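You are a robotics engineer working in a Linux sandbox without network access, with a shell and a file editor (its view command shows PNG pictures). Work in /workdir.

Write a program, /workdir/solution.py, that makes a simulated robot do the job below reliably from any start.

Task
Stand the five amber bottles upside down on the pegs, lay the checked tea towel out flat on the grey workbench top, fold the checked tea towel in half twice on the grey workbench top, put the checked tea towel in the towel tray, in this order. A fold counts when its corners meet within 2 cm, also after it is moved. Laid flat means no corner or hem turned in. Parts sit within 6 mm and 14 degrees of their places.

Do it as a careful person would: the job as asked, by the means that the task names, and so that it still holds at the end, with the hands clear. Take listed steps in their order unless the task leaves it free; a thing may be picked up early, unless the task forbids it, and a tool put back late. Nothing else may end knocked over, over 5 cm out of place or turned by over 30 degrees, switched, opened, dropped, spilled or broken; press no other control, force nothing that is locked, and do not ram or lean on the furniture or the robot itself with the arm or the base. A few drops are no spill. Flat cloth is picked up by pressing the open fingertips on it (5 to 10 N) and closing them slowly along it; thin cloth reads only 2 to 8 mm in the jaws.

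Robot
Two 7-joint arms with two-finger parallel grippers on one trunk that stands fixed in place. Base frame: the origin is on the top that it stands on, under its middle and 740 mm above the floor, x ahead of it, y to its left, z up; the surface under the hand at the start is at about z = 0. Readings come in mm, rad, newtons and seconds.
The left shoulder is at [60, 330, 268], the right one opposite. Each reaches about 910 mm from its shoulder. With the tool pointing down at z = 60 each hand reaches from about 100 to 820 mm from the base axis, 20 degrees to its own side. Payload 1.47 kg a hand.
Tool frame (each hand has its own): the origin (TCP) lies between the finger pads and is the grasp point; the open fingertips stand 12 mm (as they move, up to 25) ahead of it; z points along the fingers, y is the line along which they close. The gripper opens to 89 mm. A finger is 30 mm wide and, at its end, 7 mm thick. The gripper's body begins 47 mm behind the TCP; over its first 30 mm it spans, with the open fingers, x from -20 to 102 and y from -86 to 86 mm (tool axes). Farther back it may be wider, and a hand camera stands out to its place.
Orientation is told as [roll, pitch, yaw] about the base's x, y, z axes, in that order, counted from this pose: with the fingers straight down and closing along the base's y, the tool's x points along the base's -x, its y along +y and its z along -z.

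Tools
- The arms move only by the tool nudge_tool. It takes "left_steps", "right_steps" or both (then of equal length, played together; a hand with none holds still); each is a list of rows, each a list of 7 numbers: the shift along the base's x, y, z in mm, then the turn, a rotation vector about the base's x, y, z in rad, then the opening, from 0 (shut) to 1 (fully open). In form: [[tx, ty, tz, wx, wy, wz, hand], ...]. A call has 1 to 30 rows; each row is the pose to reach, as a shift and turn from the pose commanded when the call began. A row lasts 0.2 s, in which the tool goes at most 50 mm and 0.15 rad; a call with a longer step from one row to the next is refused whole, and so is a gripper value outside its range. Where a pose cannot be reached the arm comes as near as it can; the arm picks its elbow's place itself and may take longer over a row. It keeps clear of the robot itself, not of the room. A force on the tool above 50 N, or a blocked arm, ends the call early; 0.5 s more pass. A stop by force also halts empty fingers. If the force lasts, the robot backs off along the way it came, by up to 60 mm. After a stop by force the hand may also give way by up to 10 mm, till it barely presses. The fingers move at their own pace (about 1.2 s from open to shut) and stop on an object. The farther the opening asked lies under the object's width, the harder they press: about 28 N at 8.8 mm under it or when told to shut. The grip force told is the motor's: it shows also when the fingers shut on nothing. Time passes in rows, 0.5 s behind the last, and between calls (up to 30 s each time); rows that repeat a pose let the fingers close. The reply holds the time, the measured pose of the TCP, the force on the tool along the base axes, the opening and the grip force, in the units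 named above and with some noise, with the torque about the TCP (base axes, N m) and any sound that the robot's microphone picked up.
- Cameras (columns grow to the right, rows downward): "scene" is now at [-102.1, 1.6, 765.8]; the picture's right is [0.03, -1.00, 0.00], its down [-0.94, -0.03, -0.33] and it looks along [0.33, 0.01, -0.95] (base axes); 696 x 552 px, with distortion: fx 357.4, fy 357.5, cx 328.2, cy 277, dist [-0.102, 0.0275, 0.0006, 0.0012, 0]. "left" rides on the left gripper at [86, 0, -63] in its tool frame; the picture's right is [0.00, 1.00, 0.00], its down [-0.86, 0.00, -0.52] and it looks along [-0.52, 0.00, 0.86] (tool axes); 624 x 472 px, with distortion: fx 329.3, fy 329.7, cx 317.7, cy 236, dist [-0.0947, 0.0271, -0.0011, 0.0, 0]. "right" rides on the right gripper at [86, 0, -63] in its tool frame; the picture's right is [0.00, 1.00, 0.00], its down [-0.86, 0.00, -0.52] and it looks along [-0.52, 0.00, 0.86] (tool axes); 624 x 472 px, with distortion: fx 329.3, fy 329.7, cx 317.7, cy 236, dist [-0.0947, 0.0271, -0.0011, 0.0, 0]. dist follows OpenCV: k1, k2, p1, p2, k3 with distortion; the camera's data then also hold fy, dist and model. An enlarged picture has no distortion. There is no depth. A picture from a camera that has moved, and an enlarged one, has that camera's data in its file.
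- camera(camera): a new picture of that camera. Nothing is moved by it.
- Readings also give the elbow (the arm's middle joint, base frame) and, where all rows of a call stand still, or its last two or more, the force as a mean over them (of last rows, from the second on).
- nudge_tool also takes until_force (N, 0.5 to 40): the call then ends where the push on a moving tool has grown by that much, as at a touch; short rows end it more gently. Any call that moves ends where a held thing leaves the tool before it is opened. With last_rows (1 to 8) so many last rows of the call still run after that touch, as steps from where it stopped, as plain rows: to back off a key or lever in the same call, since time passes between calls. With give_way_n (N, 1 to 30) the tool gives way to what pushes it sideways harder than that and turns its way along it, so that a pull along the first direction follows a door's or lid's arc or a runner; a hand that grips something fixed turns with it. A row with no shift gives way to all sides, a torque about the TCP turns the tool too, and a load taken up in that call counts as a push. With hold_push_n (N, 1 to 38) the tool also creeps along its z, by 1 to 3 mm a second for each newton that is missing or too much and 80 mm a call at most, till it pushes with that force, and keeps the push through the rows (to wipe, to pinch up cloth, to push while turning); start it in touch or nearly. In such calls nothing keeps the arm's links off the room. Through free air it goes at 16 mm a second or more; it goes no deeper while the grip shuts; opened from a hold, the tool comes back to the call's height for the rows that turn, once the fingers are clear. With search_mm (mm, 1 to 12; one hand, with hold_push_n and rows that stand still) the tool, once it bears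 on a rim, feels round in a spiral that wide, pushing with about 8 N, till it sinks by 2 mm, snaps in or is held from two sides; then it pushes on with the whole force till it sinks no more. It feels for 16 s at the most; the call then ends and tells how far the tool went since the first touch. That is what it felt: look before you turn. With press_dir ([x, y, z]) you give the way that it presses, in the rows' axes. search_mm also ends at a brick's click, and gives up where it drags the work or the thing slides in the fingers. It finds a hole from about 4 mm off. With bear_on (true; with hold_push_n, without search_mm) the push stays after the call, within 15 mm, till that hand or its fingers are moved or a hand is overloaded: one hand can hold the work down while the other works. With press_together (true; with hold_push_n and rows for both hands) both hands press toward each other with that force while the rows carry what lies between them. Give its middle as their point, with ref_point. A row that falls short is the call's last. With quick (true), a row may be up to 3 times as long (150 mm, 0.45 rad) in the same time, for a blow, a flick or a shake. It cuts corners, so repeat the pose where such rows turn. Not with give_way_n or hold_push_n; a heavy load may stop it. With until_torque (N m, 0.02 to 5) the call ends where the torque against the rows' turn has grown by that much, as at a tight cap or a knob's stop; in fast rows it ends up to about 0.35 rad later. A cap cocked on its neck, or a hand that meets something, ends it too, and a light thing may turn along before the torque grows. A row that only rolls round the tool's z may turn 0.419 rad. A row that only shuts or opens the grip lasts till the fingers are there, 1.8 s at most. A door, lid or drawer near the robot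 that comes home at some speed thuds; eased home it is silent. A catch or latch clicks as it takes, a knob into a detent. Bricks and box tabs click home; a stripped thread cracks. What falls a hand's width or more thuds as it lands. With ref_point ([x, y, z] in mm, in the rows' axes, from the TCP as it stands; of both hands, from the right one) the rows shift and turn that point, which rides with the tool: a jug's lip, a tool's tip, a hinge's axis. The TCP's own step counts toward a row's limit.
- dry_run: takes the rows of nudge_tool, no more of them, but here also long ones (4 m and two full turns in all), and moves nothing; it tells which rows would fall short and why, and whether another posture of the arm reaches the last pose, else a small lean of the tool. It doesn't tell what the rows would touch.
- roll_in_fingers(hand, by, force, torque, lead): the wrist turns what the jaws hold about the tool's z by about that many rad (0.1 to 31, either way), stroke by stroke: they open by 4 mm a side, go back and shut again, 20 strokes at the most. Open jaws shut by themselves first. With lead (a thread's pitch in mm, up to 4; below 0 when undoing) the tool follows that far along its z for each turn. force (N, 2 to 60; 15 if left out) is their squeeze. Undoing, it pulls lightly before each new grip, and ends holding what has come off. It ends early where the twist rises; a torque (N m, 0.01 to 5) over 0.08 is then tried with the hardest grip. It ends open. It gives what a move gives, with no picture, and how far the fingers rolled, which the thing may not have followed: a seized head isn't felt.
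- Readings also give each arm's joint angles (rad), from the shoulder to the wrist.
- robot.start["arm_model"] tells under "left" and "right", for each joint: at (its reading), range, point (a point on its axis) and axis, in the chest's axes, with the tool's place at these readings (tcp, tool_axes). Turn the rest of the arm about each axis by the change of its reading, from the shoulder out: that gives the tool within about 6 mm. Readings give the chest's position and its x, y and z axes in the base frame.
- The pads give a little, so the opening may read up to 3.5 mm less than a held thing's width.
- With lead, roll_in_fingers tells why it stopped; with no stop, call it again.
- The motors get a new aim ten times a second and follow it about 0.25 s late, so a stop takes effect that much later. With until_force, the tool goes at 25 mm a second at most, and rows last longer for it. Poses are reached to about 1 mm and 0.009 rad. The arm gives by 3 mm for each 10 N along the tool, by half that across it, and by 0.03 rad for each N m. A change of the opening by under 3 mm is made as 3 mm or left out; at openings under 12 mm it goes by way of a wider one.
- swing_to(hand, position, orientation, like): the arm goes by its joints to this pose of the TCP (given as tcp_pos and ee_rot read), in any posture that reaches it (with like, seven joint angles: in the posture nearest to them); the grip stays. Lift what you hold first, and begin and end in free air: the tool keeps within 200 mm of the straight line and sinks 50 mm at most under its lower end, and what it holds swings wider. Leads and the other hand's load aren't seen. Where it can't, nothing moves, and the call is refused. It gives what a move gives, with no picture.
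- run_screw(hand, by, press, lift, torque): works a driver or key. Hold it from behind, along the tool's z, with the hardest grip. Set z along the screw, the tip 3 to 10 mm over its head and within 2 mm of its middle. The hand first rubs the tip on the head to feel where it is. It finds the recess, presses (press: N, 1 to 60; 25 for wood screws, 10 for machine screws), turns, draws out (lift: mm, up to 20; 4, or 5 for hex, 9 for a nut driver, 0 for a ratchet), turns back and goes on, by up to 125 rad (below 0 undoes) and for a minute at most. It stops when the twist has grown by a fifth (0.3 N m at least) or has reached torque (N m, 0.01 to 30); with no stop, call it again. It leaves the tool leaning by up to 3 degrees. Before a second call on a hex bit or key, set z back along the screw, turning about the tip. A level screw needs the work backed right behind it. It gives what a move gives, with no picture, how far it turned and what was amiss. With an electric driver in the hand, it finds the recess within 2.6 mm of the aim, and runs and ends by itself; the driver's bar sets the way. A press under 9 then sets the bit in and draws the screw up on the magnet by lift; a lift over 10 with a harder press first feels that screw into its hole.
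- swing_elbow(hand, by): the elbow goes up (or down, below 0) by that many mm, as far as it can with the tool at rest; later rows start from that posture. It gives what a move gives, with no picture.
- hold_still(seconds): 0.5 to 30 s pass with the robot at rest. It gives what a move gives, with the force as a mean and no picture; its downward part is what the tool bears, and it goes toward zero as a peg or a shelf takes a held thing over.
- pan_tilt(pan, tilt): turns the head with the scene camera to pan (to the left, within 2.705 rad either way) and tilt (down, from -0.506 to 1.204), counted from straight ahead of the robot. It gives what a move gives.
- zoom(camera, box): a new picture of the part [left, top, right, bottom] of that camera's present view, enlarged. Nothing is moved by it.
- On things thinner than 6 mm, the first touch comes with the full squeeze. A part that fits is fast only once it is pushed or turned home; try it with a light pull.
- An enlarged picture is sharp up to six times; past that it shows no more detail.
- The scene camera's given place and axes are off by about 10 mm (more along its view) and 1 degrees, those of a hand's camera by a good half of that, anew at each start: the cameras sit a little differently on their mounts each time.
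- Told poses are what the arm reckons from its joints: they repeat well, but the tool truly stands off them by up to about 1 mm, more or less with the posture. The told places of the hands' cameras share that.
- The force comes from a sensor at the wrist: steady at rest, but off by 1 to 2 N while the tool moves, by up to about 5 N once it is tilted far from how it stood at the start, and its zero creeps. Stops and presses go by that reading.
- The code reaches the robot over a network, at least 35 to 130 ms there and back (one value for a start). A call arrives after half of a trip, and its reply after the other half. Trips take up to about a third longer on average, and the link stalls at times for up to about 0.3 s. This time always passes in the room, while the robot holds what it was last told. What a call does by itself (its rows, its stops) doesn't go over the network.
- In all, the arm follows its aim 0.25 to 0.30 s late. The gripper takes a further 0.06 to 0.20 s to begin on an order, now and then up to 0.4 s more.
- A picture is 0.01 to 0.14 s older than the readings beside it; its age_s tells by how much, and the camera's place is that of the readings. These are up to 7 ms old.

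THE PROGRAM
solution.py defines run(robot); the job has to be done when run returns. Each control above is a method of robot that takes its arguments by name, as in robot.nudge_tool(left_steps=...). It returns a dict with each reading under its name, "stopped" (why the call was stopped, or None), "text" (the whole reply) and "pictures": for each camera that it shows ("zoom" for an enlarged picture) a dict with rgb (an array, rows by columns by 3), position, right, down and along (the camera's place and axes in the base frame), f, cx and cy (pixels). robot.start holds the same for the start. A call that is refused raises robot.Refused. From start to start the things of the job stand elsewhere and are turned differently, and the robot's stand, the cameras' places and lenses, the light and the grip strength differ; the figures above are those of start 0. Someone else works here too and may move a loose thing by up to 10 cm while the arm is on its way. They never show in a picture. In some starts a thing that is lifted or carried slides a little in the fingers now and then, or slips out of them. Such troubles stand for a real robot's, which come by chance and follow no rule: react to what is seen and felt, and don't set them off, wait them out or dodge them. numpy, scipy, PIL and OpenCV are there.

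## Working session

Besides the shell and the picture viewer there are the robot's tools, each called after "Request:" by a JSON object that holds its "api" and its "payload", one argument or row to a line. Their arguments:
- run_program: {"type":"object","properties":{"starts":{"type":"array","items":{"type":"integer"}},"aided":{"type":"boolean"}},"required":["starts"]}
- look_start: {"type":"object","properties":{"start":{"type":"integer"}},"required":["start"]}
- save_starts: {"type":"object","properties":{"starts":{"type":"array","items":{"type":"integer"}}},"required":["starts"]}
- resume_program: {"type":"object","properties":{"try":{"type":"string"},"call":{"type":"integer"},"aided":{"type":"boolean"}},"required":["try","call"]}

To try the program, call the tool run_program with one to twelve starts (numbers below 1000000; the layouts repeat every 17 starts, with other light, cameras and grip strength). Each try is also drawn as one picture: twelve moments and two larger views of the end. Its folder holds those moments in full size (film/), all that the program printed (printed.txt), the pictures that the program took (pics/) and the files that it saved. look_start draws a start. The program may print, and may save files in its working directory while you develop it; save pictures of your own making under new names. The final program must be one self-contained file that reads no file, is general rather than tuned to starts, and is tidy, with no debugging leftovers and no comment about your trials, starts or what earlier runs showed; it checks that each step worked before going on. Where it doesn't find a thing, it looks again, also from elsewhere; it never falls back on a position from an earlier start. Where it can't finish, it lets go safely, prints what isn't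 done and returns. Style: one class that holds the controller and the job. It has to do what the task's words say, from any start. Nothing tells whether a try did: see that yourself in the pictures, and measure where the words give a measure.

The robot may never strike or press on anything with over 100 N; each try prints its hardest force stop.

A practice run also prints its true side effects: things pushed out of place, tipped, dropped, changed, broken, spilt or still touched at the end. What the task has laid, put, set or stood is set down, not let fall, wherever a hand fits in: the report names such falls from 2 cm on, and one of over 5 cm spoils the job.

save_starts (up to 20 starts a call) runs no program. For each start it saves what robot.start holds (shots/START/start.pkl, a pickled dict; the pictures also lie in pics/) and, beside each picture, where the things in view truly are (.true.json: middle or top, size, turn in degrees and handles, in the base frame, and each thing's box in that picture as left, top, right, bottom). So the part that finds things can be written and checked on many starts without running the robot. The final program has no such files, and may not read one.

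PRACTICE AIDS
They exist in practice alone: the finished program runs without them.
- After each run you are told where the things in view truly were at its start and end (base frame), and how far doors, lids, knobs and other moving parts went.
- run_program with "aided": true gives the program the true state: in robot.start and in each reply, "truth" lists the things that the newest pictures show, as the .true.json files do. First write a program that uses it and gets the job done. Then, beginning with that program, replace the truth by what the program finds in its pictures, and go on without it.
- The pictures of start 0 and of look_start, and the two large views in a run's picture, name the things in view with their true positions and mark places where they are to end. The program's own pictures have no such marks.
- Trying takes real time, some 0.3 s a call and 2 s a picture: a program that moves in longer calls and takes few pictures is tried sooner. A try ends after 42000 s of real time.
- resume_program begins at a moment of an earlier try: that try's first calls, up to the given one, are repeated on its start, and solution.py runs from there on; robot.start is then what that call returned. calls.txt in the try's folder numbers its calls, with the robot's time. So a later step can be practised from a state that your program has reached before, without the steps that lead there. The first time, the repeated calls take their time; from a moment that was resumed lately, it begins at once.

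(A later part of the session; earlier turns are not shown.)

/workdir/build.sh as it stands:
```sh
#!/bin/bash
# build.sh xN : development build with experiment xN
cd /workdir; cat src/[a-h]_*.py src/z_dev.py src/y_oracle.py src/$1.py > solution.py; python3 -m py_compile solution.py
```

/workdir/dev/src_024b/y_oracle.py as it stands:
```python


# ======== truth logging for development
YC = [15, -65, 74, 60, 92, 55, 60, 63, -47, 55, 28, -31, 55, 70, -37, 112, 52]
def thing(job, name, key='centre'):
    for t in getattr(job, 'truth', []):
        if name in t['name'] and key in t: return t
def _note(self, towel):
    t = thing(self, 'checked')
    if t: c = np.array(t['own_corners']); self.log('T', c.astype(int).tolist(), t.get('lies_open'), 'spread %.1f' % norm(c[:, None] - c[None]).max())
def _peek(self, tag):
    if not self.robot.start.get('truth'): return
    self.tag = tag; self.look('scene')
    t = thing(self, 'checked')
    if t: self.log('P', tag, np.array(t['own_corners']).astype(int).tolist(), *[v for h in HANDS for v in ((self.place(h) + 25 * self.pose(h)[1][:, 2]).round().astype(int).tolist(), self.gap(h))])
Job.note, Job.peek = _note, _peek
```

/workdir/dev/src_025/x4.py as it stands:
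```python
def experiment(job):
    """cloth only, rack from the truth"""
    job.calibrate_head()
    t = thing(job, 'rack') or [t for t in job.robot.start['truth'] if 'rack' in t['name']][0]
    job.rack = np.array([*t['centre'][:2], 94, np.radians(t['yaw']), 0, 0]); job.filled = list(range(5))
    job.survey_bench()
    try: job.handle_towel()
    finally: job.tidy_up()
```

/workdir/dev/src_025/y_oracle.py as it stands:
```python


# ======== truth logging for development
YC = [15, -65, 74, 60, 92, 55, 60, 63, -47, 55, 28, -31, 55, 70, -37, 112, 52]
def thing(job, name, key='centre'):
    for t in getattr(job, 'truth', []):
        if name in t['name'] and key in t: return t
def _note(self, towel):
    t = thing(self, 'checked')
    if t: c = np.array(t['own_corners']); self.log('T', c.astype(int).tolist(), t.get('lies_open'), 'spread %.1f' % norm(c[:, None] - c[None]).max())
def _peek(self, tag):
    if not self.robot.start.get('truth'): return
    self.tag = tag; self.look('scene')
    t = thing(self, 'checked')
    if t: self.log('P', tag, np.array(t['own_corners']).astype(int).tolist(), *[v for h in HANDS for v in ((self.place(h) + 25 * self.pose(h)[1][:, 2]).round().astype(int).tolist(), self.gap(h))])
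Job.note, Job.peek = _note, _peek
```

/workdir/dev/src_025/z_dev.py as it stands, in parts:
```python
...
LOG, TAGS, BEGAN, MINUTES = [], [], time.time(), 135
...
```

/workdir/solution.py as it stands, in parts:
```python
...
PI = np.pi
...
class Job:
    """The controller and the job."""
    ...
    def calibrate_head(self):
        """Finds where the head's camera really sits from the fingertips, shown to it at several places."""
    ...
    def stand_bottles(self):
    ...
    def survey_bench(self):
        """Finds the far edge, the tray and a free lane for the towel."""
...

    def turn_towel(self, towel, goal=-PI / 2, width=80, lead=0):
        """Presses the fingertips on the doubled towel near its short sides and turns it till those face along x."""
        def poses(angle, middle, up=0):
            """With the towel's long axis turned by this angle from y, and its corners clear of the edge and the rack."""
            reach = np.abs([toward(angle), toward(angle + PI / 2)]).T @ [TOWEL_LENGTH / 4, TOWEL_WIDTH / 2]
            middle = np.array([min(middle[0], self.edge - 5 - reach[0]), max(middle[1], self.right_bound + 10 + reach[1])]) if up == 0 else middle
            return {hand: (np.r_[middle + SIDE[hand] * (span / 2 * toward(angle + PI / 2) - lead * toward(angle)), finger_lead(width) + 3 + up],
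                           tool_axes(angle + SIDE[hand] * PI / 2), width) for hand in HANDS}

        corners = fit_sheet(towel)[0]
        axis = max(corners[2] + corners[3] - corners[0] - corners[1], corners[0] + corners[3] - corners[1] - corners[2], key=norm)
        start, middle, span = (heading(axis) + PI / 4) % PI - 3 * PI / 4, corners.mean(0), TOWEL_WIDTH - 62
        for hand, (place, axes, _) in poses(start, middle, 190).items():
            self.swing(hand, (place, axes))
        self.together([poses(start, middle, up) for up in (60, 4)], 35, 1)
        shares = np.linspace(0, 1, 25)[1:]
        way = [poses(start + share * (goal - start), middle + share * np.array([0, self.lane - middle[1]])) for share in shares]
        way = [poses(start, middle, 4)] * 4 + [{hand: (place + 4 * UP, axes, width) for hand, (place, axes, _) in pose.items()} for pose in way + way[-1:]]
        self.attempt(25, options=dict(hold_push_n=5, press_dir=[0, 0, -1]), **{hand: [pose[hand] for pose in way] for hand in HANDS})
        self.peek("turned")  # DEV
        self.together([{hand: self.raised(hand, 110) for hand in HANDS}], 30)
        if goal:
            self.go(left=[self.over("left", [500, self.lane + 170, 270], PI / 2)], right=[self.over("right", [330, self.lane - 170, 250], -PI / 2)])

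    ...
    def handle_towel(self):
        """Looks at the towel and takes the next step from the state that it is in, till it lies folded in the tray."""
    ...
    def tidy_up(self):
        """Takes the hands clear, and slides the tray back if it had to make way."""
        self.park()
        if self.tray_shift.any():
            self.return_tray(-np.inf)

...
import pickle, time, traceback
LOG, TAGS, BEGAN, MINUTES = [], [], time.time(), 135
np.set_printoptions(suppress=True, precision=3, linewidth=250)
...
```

```bash
cd /workdir; cat src/d_bottles.py
```

```text
    # ------------------------------------------------------------ finding the rack and the bottles

    def free_pegs(self):
        return [peg for peg in range(5) if peg not in self.filled]

    def standing(self):
        return [bottle_on_peg(self.rack, peg) for peg in self.filled]

    def hidden(self, eye, points):
        """Which of the points lie behind a standing bottle."""
        sight = eye + np.linspace(0.3, 1, 40)[:, None, None] * (points - eye)
        gaps = [segment_distance(sight, foot + 10 * axis, foot + 60 * axis).min(0) for foot, axis in self.standing()]
        return np.min(gaps + [np.full(len(points), np.inf)], 0) < BOTTLE_RADIUS + 3

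    def peg_errors(self, view, rack, pegs, outline=True):
        """How far (mm) the pegs' outlines or middle lines lie off the green in a view, as a function of the rack's
        pose and the camera's error; only the points count that the given pose puts in sight."""
        distance = signed_distance(peg_mask(view["rgb"]))
        depths = 0.0 if outline else np.repeat([0.5, 2, 3, 3, 3, 3], len(pegs))

        def points(rack):
            tips, frame = rack_frame(rack)
            if outline:
                return np.vstack([peg_outline(view["place"], tips[peg], frame[:, 2]) for peg in pegs])
            return np.vstack([tips[pegs] - s * frame[:, 2] for s in (1, 4, 20, 36, 52, PEG_LENGTH)])
        seen = in_picture(view, project(view, points(rack)), 6) & ~self.hidden(view["place"], points(rack))
        scale = (points(rack) - view["place"]) @ view["axes"][:, 2] / view["focus"][0]
        return lambda rack, error=np.zeros(6): (sample(distance, project(corrected(view, error), points(rack))) * scale + depths)[seen]

    def fit_rack(self, views, start):
        rack = start
        for outline, widths in ((False, (8, 3)), (True, (1.5, 0.6))):
            errors = [self.peg_errors(view, rack, self.free_pegs(), outline) for view in views]
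            rack = robust_fit(lambda r: np.concatenate([e(r) for e in errors] + [(r - start) / [30, 30, 10, 0.05, 0.1, 0.1]]),
                              rack, RACK_STEPS, widths)
        return rack

    def shift_rack(self, view, peg):
        """The rack's pose as a close view of this peg and the free ones beside it shows it, or None."""
        rack, pegs = self.rack, [other for other in self.free_pegs() if abs(other - peg) <= 1]
        doubt = np.array([4.0, 4.0, 0.8])
        for outline, widths in ((False, (3,)), (True, (1.0, 0.4))):
            errors = self.peg_errors(view, rack, pegs, outline)
            rack = np.r_[robust_fit(lambda tip: np.r_[errors(np.r_[tip, rack[3:]]), (tip - self.rack[:3]) @ view["axes"] / doubt],
                                    rack[:3], [0.5] * 3, widths), rack[3:]]
        self.log("close", rack - self.rack, self.peg_match(view, rack, [peg]))  # DEV
        return rack if self.peg_match(view, rack, [peg]) > 0.55 and norm(rack - self.rack) < 7 else None

    def peg_match(self, view, rack, pegs):
        """The share of these pegs' outline that the view confirms."""
        errors = self.peg_errors(view, rack, pegs)(rack)
        return np.sum(np.abs(errors) < 1.6) / max(6, len(errors))

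    def search_rack(self, views, centre):
        """The rack pose near a place that best explains the free pegs and the bottles on the others."""
        yaws = np.arange(0, PI, 0.06) if self.rack is None else self.rack[3] + np.arange(-0.7, 0.71, 0.05)
        height = 90.0 if self.rack is None else self.rack[2]
        grid = np.stack(np.meshgrid(*[c + np.arange(-96, 97, 6.0) for c in centre[:2]], yaws), -1).reshape(-1, 3)
        cost = np.zeros(len(grid))
        for view in views:
            distances = [signed_distance(mask(view["rgb"])) for mask in (peg_mask, dark_mask)]
            for peg in range(5):
                xy = grid[:, :2] + (peg - 2) * PEG_PITCH * toward(grid[:, 2]).T
                for below in (8, 45):
                    pixels = project(view, np.c_[xy, np.full(len(grid), height - below)])
                    distance = np.clip(sample(distances[peg in self.filled], pixels), 0, 25)
                    cost += np.where(in_picture(view, pixels), distance, 12)
        x, y, yaw = grid[cost.argmin()]
        return np.array([x, y, height, yaw, 0.0, 0.0])

    def seen_pegs(self, view):
        """Rough places of the peg-like green spots in a view."""
        places = []
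        for pixels in blobs(peg_mask(view["rgb"]), 8):
            place = on_plane(view, pixels.mean(0), 65)
            if 25 < len(pixels) * (norm(place - view["place"]) / view["focus"][0]) ** 2 < 700 and 120 < place[0] < 650:
                places.append(place)
        return np.array(places).reshape(-1, 3)

    def survey_rack(self, hand, centre, calibrate=False):
        """Looks at the rack from three sides and finds its pose; returns the views, or None where it isn't there."""
        azimuth = heading(centre[:2] - BASE[hand])
        place = np.r_[centre[:2] + 15 * toward(azimuth), 255]
        self.swing(hand, self.over(hand, place, azimuth + PI - 1.2))
        views = [self.look_from(hand, place, azimuth + PI + twist) for twist in (-1.2, 0, 1.2)]
        if calibrate:
            views = self.calibrate(hand, views)
        pegs = self.free_pegs()
        if not pegs:
            return views
        for search in (False, True)[self.rack is None:]:
            start = self.search_rack(views, centre) if search else self.rack
            shifts = (0, -PEG_PITCH, PEG_PITCH) if search and not self.filled else (0,)
            fits = [self.fit_rack(views, start + np.r_[shift * toward(start[3]), np.zeros(4)]) for shift in shifts]
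            match, rack = max([(sorted(self.peg_match(view, fit, pegs) for view in views), fit) for fit in fits], key=lambda pair: sum(pair[0]))
            self.log("rack", search, rack, match)  # DEV
            if match[1] > 0.55 and (self.rack is None or abs(rack[2] - self.rack[2]) < 8 and abs(norm(rack[4:]) - norm(self.rack[4:])) < 0.1):
                break
        else:
            return None
        if calibrate:
            fingers, errors = self.finger_errors(views), [self.peg_errors(view, rack, pegs) for view in views]
            both = robust_fit(lambda x: np.concatenate([fingers(x[:6])] + [1.3 * e(x[6:], x[:6]) for e in errors]),
                              np.r_[np.zeros(6), rack], CAMERA_STEPS + RACK_STEPS, (0.8,))
            self.camera_error[hand] += both[:6]
            views, rack = [corrected(view, both[:6]) for view in views], both[6:]
            self.log("cal", self.camera_error[hand], rack)  # DEV
        self.rack = rack
        return views

    def find_rack(self, hand):
        """Looks where the rack was, then where the head sees pegs, then over the arm's half of the bench."""
        first = self.rack is None
        views = None if first else self.survey_rack(hand, (self.rack[:3] + rack_frame(self.rack)[0][self.free_pegs() or [2]].mean(0)) / 2)
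        for y in (None, 0, 130, -130):
            if not views:
                spots = self.seen_pegs(self.look("scene") if y is None else self.look_from(hand, [400, BASE[hand][1] + y, 330], PI))
                views = len(spots) and self.survey_rack(hand, np.median(spots, 0), first)
        if not views:
            raise RuntimeError("the pegs were not found")
        self.filled = [peg for peg in self.filled if sum(self.bare(view, peg) for view in views) < 2]
        self.log("filled", self.filled)  # DEV

    def fit_bottle(self, view, pixels):
        """The foot and axis of a lying bottle that fills these pixels, or None."""
        points = on_plane(view, pixels, 27)
        spread = points - points.mean(0)
        axis = np.linalg.svd(spread, full_matrices=False)[2][0]
        axis *= np.sign(np.sum((spread @ axis) ** 3))
        if not (75 < np.ptp(spread @ axis) < 135 and np.ptp(spread @ np.cross(UP, axis)) < 62):
            return None
        mask = np.zeros(view["rgb"].shape[:2], bool)
        mask[tuple(pixels.astype(int).T[::-1])] = True
        distance = signed_distance(mask)
        level = BOTTLE_RADIUS + BOARD_HEIGHT * (wood_mask(view["rgb"], usual_grey(view["rgb"]))[(distance > 3) & (distance < 14)].mean() > 0.15)

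        def errors(x):
            outline = bottle_outline(view["place"], np.r_[x[:2], level], np.r_[toward(x[2]), 0])
            return np.r_[sample(distance, project(view, outline)) - x[3], x[3]]
        x = robust_fit(errors, np.r_[(points.mean(0) - 39 * axis)[:2], heading(axis), 0], [1, 1, 0.01, 0.3])
        self.log("bottle", x, level, np.percentile(np.abs(errors(x)), 70))  # DEV
        if np.percentile(np.abs(errors(x)), 70) > 2.0 or abs(x[3]) > 3:
            return None
        return np.r_[x[:2], level], np.r_[toward(x[2]), 0]

    def seen_bottles(self, view):
        mask = morph(bottle_mask(view["rgb"]), cv2.MORPH_OPEN, 2)
        fits = [self.fit_bottle(view, pixels) for pixels in blobs(mask, 700) if in_picture(view, pixels, 2).all()
                and all(norm(np.cross(foot + 35 * axis - view["place"], rays(view, pixels.mean(0)))) > 28 for foot, axis in self.standing())]
        return [fit for fit in fits if fit]

    def note_bottles(self, seen):
        self.bottles = [old for old in self.bottles
                        if all(norm(old[0] + 46 * old[1] - foot - 46 * axis) > 30 for foot, axis in seen)] + seen

    def find_bottles(self, hand):
        """Looks over the places where the head sees amber, then round the rack, till all lying bottles are known."""
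        scene = self.look("scene")
        amber = np.argwhere(morph(bottle_mask(scene["rgb"]), cv2.MORPH_OPEN, 3))[:, ::-1]
        spots = on_plane(scene, amber, 27) if len(amber) else np.zeros((0, 3))
        near = norm(spots - self.rack[:3]) < 340
        for foot, _ in self.standing():
            near &= norm(np.cross(foot - 30 * UP - scene["place"], unit(spots - scene["place"]))) > 50
        centre = np.median(spots[near], 0)[:2] if near.sum() > 40 else self.rack[:2] + [160, 0]
        self.bottles = []
        for shift in ((0, 0), (60, -90), (60, 90), (-90, 120), (-90, -120), (130, 0)):
            self.note_bottles(self.seen_bottles(self.look_from(hand, [*(centre + shift), 250], PI)))
            if len(self.bottles) >= len(self.free_pegs()):
                break
        self.spots += self.bottles
        if not self.bottles:
            raise RuntimeError("no lying bottle was found")

    # ------------------------------------------------------------ standing the bottles on the pegs

    def plan_bottle(self, hand, bottle, peg, others):
        """The room, grasp tilt and way of approach that leave most room for this bottle and peg."""
        tips, frame = rack_frame(self.rack)
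        stood = [(foot, axis) for foot, axis in others if axis[2] < -0.5]
        choices = []
        for tilt in np.radians([14, 18, 22, 26, 31, 36]):
            place, axes = grasp_pose(*bottle, tilt)
            room = min(clearance(place, axes, ASTRIDE, self.rack, stood, False) + 5, 16,
                       *[self.reach_margin(hand, place + up * UP, axes) + 12 for up in (0, 75)])
            strain = 6 * abs(tilt - 0.5) + 20 * max(0.0, 0.15 - self.posture(hand, place, axes)[0][5])
            held = (axes.T @ (bottle[0] - place), axes.T @ bottle[1])
            inward = heading(BASE[hand] - tips[peg, :2])
            for swerve in np.radians(np.arange(-90, 91, 12)):
                pose = peg_pose(held, tips[peg], frame[:, 2], inward + swerve)
                least = min(room, clearance(*pose, ASTRIDE, self.rack, others))
                choices.append((least - 3 * abs(swerve) - strain, least, tilt, inward + swerve, pose))
        for _, least, tilt, approach, pose in sorted(choices, key=lambda choice: -choice[0])[:40]:
            if self.reach_margin(hand, *pose) > -10:
                return least, tilt, approach
        return -99.0, 0.4, PI

    def plan_order(self, hand):
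        """Pairs of bottle and peg, each taken from the end of its row that leaves most room."""
        row = sorted(self.bottles, key=lambda bottle: bottle[0][1])
        orders = []
        for bottles in (row, row[::-1]):
            for pegs in (self.free_pegs(), self.free_pegs()[::-1]):
                stood, rooms = self.standing(), []
                for i, (bottle, peg) in enumerate(zip(bottles, pegs)):
                    rooms.append(self.plan_bottle(hand, bottle, peg, bottles[i + 1:] + stood)[0])
                    stood.append(bottle_on_peg(self.rack, peg))
                orders.append((min(rooms) + 0.3 * np.mean(rooms), list(zip(bottles, pegs))))
                self.log("order", pegs, np.round(rooms))  # DEV
        return max(orders, key=lambda order: order[0])[1]

    def straddle(self, hand, bottle, others, place, axes):
        """Lowers the fingers astride a lying bottle; their thin ends first ease it away from a close neighbour."""
        across = np.cross(UP, bottle[1])
        beside = [(foot - bottle[0]) @ across for foot, _ in others if norm(foot - bottle[0]) < 75]
        shift = np.clip(sum(-np.sign(b) * max(0.0, 54 - abs(b)) for b in beside), -6, 6)
        above, goal = place + np.clip(shift, -1.8, 1.8) * across, place + shift * across
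        self.go(**{hand: [(above + 45 * UP, axes, ASTRIDE)]})
        self.raise_elbow(hand)
        for _ in range(2):
            if self.attempt(5, options=dict(until_force=7), **{hand: [(p, axes, None) for p in (above + 8 * UP, goal + 8 * UP, goal)]}):
                return True
            self.go(**{hand: [self.raised(hand, 1)]})
            if self.place(hand)[2] < goal[2] + 5 + BOTTLE_RADIUS + BOARD_HEIGHT - bottle[0][2]:
                return True
            above, goal = place, place + 0.5 * shift * across
            self.go(rest=2, **{hand: [(above + 14 * UP, axes, ASTRIDE - 3.5)]})
        return False

    def holds_bottle(self, hand):
        return self.width[hand] == 0 and 28 < self.gap(hand) < 40

    def take_bottle(self, hand, bottle, others, place, axes):
        """Grips a lying bottle and notes where; tells whether that worked."""
        if self.straddle(hand, bottle, others, place, axes):
            self.grip(hand, 0)
            self.grasp = self.pose(hand)
            if self.holds_bottle(hand):
                self.raise_elbow(hand)
                return True
            self.grip(hand, ASTRIDE)
        return False

    def make_room(self, hand, bottle, peg, others):
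        """Carries a bottle whose foot is hard to get at to the best free place of those where bottles have lain."""
        def by_shoulder(foot, axis):
            return grasp_pose(foot + 20 * axis, axis, 0.05)

        spots = [(self.plan_bottle(hand, spot, peg, others)[0], spot) for spot in self.spots[:10]
                 if all(norm(spot[0] + 46 * spot[1] - foot - 46 * axis) > (45 if spot[1] @ axis > 0.97 else 100) for foot, axis in others)]
        room, spot = max(spots, key=lambda pair: pair[0], default=(-99, None))
        if room > 0 and clearance(*by_shoulder(*bottle), ASTRIDE, self.rack, self.standing(), False) > 0:
            if self.take_bottle(hand, bottle, others, *by_shoulder(*bottle)):
                self.grasp = by_shoulder(*spot)
                self.lay_down(hand)

    def pick_bottle(self, hand, bottle, peg):
        """Returns how the bottle lies in the hand and the way to its peg, or None where it wasn't picked up."""
        def nearest(bottles):
            return min(bottles, key=lambda other: norm(other[0] - bottle[0]))

        def others():
            return [other for other in self.bottles if other is not bottle] + self.standing()

        bottle = nearest(self.bottles)
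        place, axes = grasp_pose(*bottle, self.plan_bottle(hand, bottle, peg, others())[1])
        self.swing(hand, self.over(hand, [*place[:2], 240], heading(bottle[1]) + PI))
        seen = self.attempt(rest=1, **{hand: [(place + 75 * UP, axes, 50)]}) and self.seen_bottles(self.look(hand))
        if not seen or norm(nearest(seen)[0] - bottle[0]) > 25:
            return None
        self.note_bottles(seen)
        bottle = nearest(seen)
        room, tilt, approach = self.plan_bottle(hand, bottle, peg, others())
        self.log("plan", peg, room, np.degrees([tilt, approach]))  # DEV
        if room < -4:
            self.make_room(hand, bottle, peg, others())
        if room < -4 or not self.take_bottle(hand, bottle, others(), *grasp_pose(*bottle, tilt)):
            return None
        place, axes = self.grasp
        self.bottles = [other for other in self.bottles if other is not bottle]
        return (axes.T @ (bottle[0] - place) * [1, 0, 1], unit(axes.T @ bottle[1] * [1, 0, 1])), approach

    def fit_held(self, view, held):
        """How the bottle lies in the hand; it may have slid or turned since it was grasped."""
        distance = signed_distance(bottle_mask(view["rgb"]))

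        def lie(x):
            """Moved along and across its axis in the jaws, turned about their middle, and a little askew."""
            axis = turn([0, x[2], 0]) @ held[1]
            foot = held[0] + 18 * (held[1] - axis) + x[0] * held[1] + x[1] * np.cross([0, 1, 0], held[1])
            return foot * [1, 0, 1] + [0, x[3], 0], unit(axis * [1, 0, 1] + [0, x[4] * axis[0], 0])

        def errors(x):
            foot, axis = lie(x)
            points = bottle_outline(view["place"], view["tcp"] + view["mount"] @ foot, view["mount"] @ axis, True)
            return sample(distance, project(view, points)) - 0.35

        def refined(guess):
            return robust_fit(lambda x: np.r_[errors(x), x / [4, 2.5, 0.03, 0.6, 0.015]], guess, [1, 1, 0.01, 1, 0.01], (3, 1))

        def cost(x):
            return np.minimum(np.abs(errors(x)), 12).mean() + 0.05 * norm(np.array(x[:3]) * [1, 1, 60])

        guesses = [(a, b, c, 0.3, 0) for a in range(-9, 19, 3) for b in range(-8, 9, 4) for c in np.arange(-0.4, 0.41, 0.05)]
        x = min(refined(np.zeros(5)), refined(min(guesses, key=cost)), key=cost)
        self.log("held", x, np.mean(np.abs(errors(x)) < 2.5))  # DEV
        if np.mean(np.abs(errors(x)) < 2.5) < 0.6:
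            return held
        x[1] -= np.clip(0.6 * x[1], -1.5, 1.5)  # the bottle's distance from the camera is the least certain
        return lie(x)

    def over_peg(self, held, peg, approach, height, beyond=0.0):
        """The pose that holds the bottle's mouth so high over the peg's tip, and so far beyond it."""
        tips, frame = rack_frame(self.rack)
        place, axes = peg_pose(held, tips[peg], frame[:, 2], approach)
        return place + (PEG_LENGTH + height) * frame[:, 2] + beyond * np.r_[toward(approach), 0], axes, None

    def thread_bottle(self, hand, grasped, peg, approach):
        """Lowers the held bottle over the peg, feeling for it where the rim touches; tells whether it is seated."""
        def lower(height, step, force):
            return self.attempt(step, options=dict(until_force=force), **{hand: [self.over_peg(held, peg, approach, height, beyond)]})

        if not self.attempt(rest=1, **{hand: [self.over_peg(grasped, peg, approach, 75)]}):
            return False
        held = self.fit_held(self.look(hand), grasped)
        for beyond in (0, 3.5, -3.5, 7, -7):
            if not self.attempt(5, 1, dict(until_force=6), **{hand: [self.over_peg(held, peg, approach, 10)]}):
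                return False
            view = self.look(hand)
            rack = self.shift_rack(view, peg)
            if rack is None or not self.holds_bottle(hand):
                return False
            self.rack, held = rack, self.fit_held(view, grasped)
            lower(5, 10, 6)
            if lower(-16, 2.5, 4):
                if lower(7 - PEG_LENGTH, 5, 9):
                    lower(0.5 - PEG_LENGTH, 1.5, 4)
                if norm(self.place(hand) - self.over_peg(held, peg, approach, -PEG_LENGTH)[0]) < 17:
                    return True
            if not self.attempt(15, **{hand: [self.over_peg(held, peg, approach, 10, beyond)]}):
                break
        return False

    def bare(self, view, peg):
        """Whether the view shows this peg without a bottle on it."""
        tips, frame = rack_frame(self.rack)
        pixels = project(view, tips[peg] - np.outer(np.arange(3, 45, 5), frame[:, 2]))
        return np.mean(sample(signed_distance(peg_mask(view["rgb"])), pixels) < 4) > 0.5

    def rise(self, hand):
        """Straight up, and then upright, to a height over the standing bottles."""
        first = self.raised(hand, np.clip(240 - self.place(hand)[2], 0, 75))
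        yaw = yaw_and_lean(self.pose(hand)[1])[0]
        risen = self.attempt(25, **{hand: [first, self.over(hand, [*first[0][:2], 250], yaw)]})
        if self.contorted(hand) and self.place(hand)[2] > 200:
            return self.attempt_swing(hand, self.over(hand, [*first[0][:2], 300], yaw))
        return risen

    def lay_down(self, hand):
        """Lays a bottle that the hand still holds down at the noted grasp, or else wherever it first touches."""
        if self.holds_bottle(hand):
            place, axes = self.grasp
            for _ in range(3):
                self.rise(hand)
                above = self.over(hand, [*place[:2], 280], yaw_and_lean(axes)[0])
                self.attempt_swing(hand, above)
                if self.attempt(30, **{hand: [above, (place + 45 * UP, axes, None)]}):
                    break
            self.attempt(4, options=dict(until_force=5), **{hand: [self.raised(hand, place[2] - self.place(hand)[2])]})
            self.grip(hand, ASTRIDE)
        self.rise(hand)

    def stand_bottle(self, hand, bottle, peg):
        """One bottle from where it lies onto its peg; tells whether that worked."""
        picked = self.pick_bottle(hand, bottle, peg)
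        if not (self.rise(hand) and picked and self.holds_bottle(hand)):
            return False
        if self.thread_bottle(hand, picked[0], peg, picked[1]):
            self.grip(hand, ASTRIDE)
            self.filled.append(peg)
        up = rack_frame(self.rack)[1][:, 2]
        self.attempt(20, **{hand: [(self.place(hand) + np.clip(240 - self.place(hand)[2], 0, 120) * up, None, None)]})
        if self.holds_bottle(hand):
            self.lay_down(hand)
        self.grip(hand, OPEN)
        self.find_rack(hand)
        return peg in self.filled

    def stand_bottles(self):
        spots = self.seen_pegs(self.view("scene", self.robot.start["pictures"]["scene"]))
        hand = "left" if len(spots) and np.median(spots[:, 1]) > 0 else "right"
        self.swing(OTHER[hand], self.over(OTHER[hand], [440, BASE[OTHER[hand]][1], 320], PI))
        self.swing(hand, self.over(hand, [480, BASE[hand][1] + 60 * SIDE[hand], 300], PI))
        self.find_rack(hand)
        for _ in range(8):
            try:
                self.find_bottles(hand)
                for bottle, peg in self.plan_order(hand):
                    if not self.stand_bottle(hand, bottle, peg):
                        break
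            except self.troubles as trouble:
                print("trying again, as", trouble)
                self.log("TROUBLE", str(trouble)[:150])  # DEV
            if not self.free_pegs():
                return
            self.lay_down(hand)
            self.grip(hand, OPEN)
        raise RuntimeError("%d bottles are not on their pegs" % len(self.free_pegs()))
```

```bash
cd /workdir; cat > src/x6.py <<'E'
_turn = Job.turn_towel
def experiment(job):
    """whole job; cloth goes on after a failure with the bottles"""
    variant = ((80, 0), (80, 0), (80, -25))[int(job.robot.start['left_tcp_pos'][0]) % 3]
    job.log('variant', variant)
    Job.turn_towel = lambda self, towel: _turn(self, towel, -PI / 2, *variant)
    job.calibrate_head()
    try:
        job.stand_bottles()
    except Exception:
        LOG.append(traceback.format_exc()); print(traceback.format_exc()[-300:])
        if job.rack is None:
            t = [t for t in job.robot.start['truth'] if 'rack' in t['name']][0]
            job.rack = np.array([*t['centre'][:2], 94, np.radians(t['yaw']), 0, 0])
    job.survey_bench()
    try: job.handle_towel()
    finally: job.tidy_up()
E
cat > src/x7.py <<'E'
_turn = Job.turn_towel
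Job.turn_towel = lambda self, towel: _turn(self, towel, -PI / 2, 80, -25)
E
cat src/[a-h]_*.py src/z_dev.py src/y_oracle.py src/x4.py > solution.py
sed -i 's/def turn_towel(self, towel, goal=-PI \/ 2, width=80, lead=0)/def turn_towel(self, towel, goal=-PI \/ 2, width=80, lead=-25)/' solution.py
time (FLAP=left python3 dev/mk.py q 0 1 4 3 7 2>&1 | grep -v "^   pinch" | head -40)
```

```text
== 0
   bench 535.5 -144.81 37.19
   move tray [328. 337.  16.] [328. 392.   0.]
   move tray [328. 392.   0.] [328. 337.  16.]
calls 138 time 310
== 1
   bench 535.5 -221.0 -39.0
   move tray [302. 237.  -8.] [302. 316.   0.]
   move tray [302. 316.   0.] [302. 237.  -8.]
calls 138 time 316
== 4
   bench 535.5 -44.63 111.0
   move tray [313. 382.  11.] [313. 492.   0.]
20 spread pinch {'CLEAR right': 9} r[287, 2, 23]
21 spread pinch {'CLEAR right': 9} r[287, 2, 23]
43 spread spread {'CLEAR right': 8} l[150, 210, 50] r[150, -30, 50]
63 spread_again spread_again {'CLEAR right': -1} l[111, 247, 53] r[111, -25, 53]
64 spread_again drop_hem {'BASE left': 7, 'CLEAR right': 6} l[103, 247, 93] r[103, -25, 93]
65 spread_again ascend {'BASE left': 7} l[103, 247, 180] r[103, -25, 180]
91 turn_towel turn_towel {'GAP': (-1, 'fore', 'wrist')} l[499, 86, 133] r[248, 136, 133]
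92 turn_towel turn_towel {'GAP': (5, 'fore', 'wrist')} l[500, 281, 270] r[330, -59, 250]
   move tray [313. 492.   0.] [313. 382.   0.]
calls 138 time 316
== 3
   bench 535.5 -115.55 66.45
   move tray [324. 399.   1.] [324. 421.   0.]
91 turn_towel turn_towel {'GAP': (11, 'fore', 'wrist')} l[499, 42, 133] r[248, 91, 133]
calls 130 time 297
== 7
   bench 535.5 -113.42 68.58
   move tray [360. 373.  -3.] [360. 424.   0.]
91 turn_towel turn_towel {'GAP': (11, 'fore', 'wrist')} l[499, 44, 133] r[248, 93, 133]
   move tray [360. 424.   0.] [360. 373.  -3.]
calls 138 time 313
real	0m46.981s
user	0m47.523s
sys	0m0.847s
```

```bash
cd /workdir; python3 - <<'E'
s=open('src/x6.py').read()
s=s.replace("""    variant = ((80, 0), (80, 0), (80, -25))[int(job.robot.start['left_tcp_pos'][0]) % 3]
    job.log('variant', variant)
    Job.turn_towel = lambda self, towel: _turn(self, towel, -PI / 2, *variant)
""","").replace("_turn = Job.turn_towel\n","")
open('src/x6.py','w').write(s)
E
rm src/x7.py; ./build.sh x6; sed -i 's/time.time(), 135/time.time(), 5/' solution.py
```

```text
(no output)
```

Request:
{"api": "run_program", "payload": {
  "starts": [13],
  "aided": true
}}

```text
start 13: the program ran to its end; ended at 71 s after 47 calls; force stops 0; side effects: none; picture: runs/028_start13/film.png
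truly, at the start (base frame, mm): draining rack middle [227.0, -244.0, 52.0], turned -95.0 degrees; amber bottle middle [378.0, -404.0, 27.0], turned 82.0 degrees; amber bottle middle [386.0, -350.0, 27.0], turned 82.0 degrees; amber bottle middle [393.0, -298.0, 27.0], turned 82.0 degrees; amber bottle middle [401.0, -247.0, 27.0], turned 82.0 degrees; amber bottle middle [407.0, -198.0, 27.0], turned 82.0 degrees; checked tea towel middle [261.0, 110.0, 19.0], its own corners [[270.0, -32.0, 1.0], [325.0, 89.0, 2.0], [210.0, 199.0, 1.0], [190.0, 66.0, 1.0]], 27% lying open; grey workbench top top [123.0, 28.0, 0.0], turned 90.0 degrees; towel tray top [345.0, 426.0, 4.0], turned 91.0 degrees; rinsing board middle [320.0, -289.0, 8.0], turned 82.0 degrees; towel tray middle [345.0, 426.0, 13.0], turned 91.0 degrees
truly, at the end (base frame, mm): draining rack middle [227.0, -244.0, 52.0], turned -95.0 degrees; amber bottle middle [378.0, -404.0, 27.0], turned 82.0 degrees; amber bottle middle [386.0, -350.0, 27.0], turned 82.0 degrees; amber bottle middle [393.0, -298.0, 27.0], turned 82.0 degrees; amber bottle middle [401.0, -247.0, 27.0], turned 82.0 degrees; amber bottle middle [218.0, -347.0, 85.0], turned 32.0 degrees; checked tea towel middle [261.0, 110.0, 19.0], its own corners [[270.0, -32.0, 1.0], [325.0, 89.0, 2.0], [210.0, 199.0, 1.0], [190.0, 66.0, 1.0]], 27% lying open; grey workbench top top [123.0, 28.0, 0.0], turned 90.0 degrees; towel tray top [345.0, 426.0, 4.0], turned 91.0 degrees; rinsing board middle [320.0, -289.0, 8.0], turned 82.0 degrees; towel tray middle [345.0, 426.0, 13.0], turned 91.0 degrees
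ps, **(options or {}))["stopped"]
              ~~~~~~~~~^^^^^^^^^^^^^^^^^^^^^^^^^^^^^^^^^^^^^^^^^^
  File "solution.py", line 1759, in _dev_call
    if t - BEGAN > 60 * MINUTES: raise TimeoutError('dev limit')
                                 ^^^^^^^^^^^^^^^^^^^^^^^^^^^^^^^
TimeoutError: dev limit

le "solution.py", line 1197, in park
    self.swing(hand, pose)
    ~~~~~~~~~~^^^^^^^^^^^^
  File "solution.py", line 670, in swing
    self.call("swing_to", **goal)
    ~~~~~~~~~^^^^^^^^^^^^^^^^^^^^
  File "solution.py", line 1759, in _dev_call
    if t - BEGAN > 60 * MINUTES: raise TimeoutError('dev limit')
                                 ^^^^^^^^^^^^^^^^^^^^^^^^^^^^^^^
TimeoutError: dev limit
```

```bash
cd /workdir; ./build.sh x6; grep -n "MINUTES = " solution.py
```

```text
1752:LOG, TAGS, BEGAN, MINUTES = [], [], time.time(), 135
```

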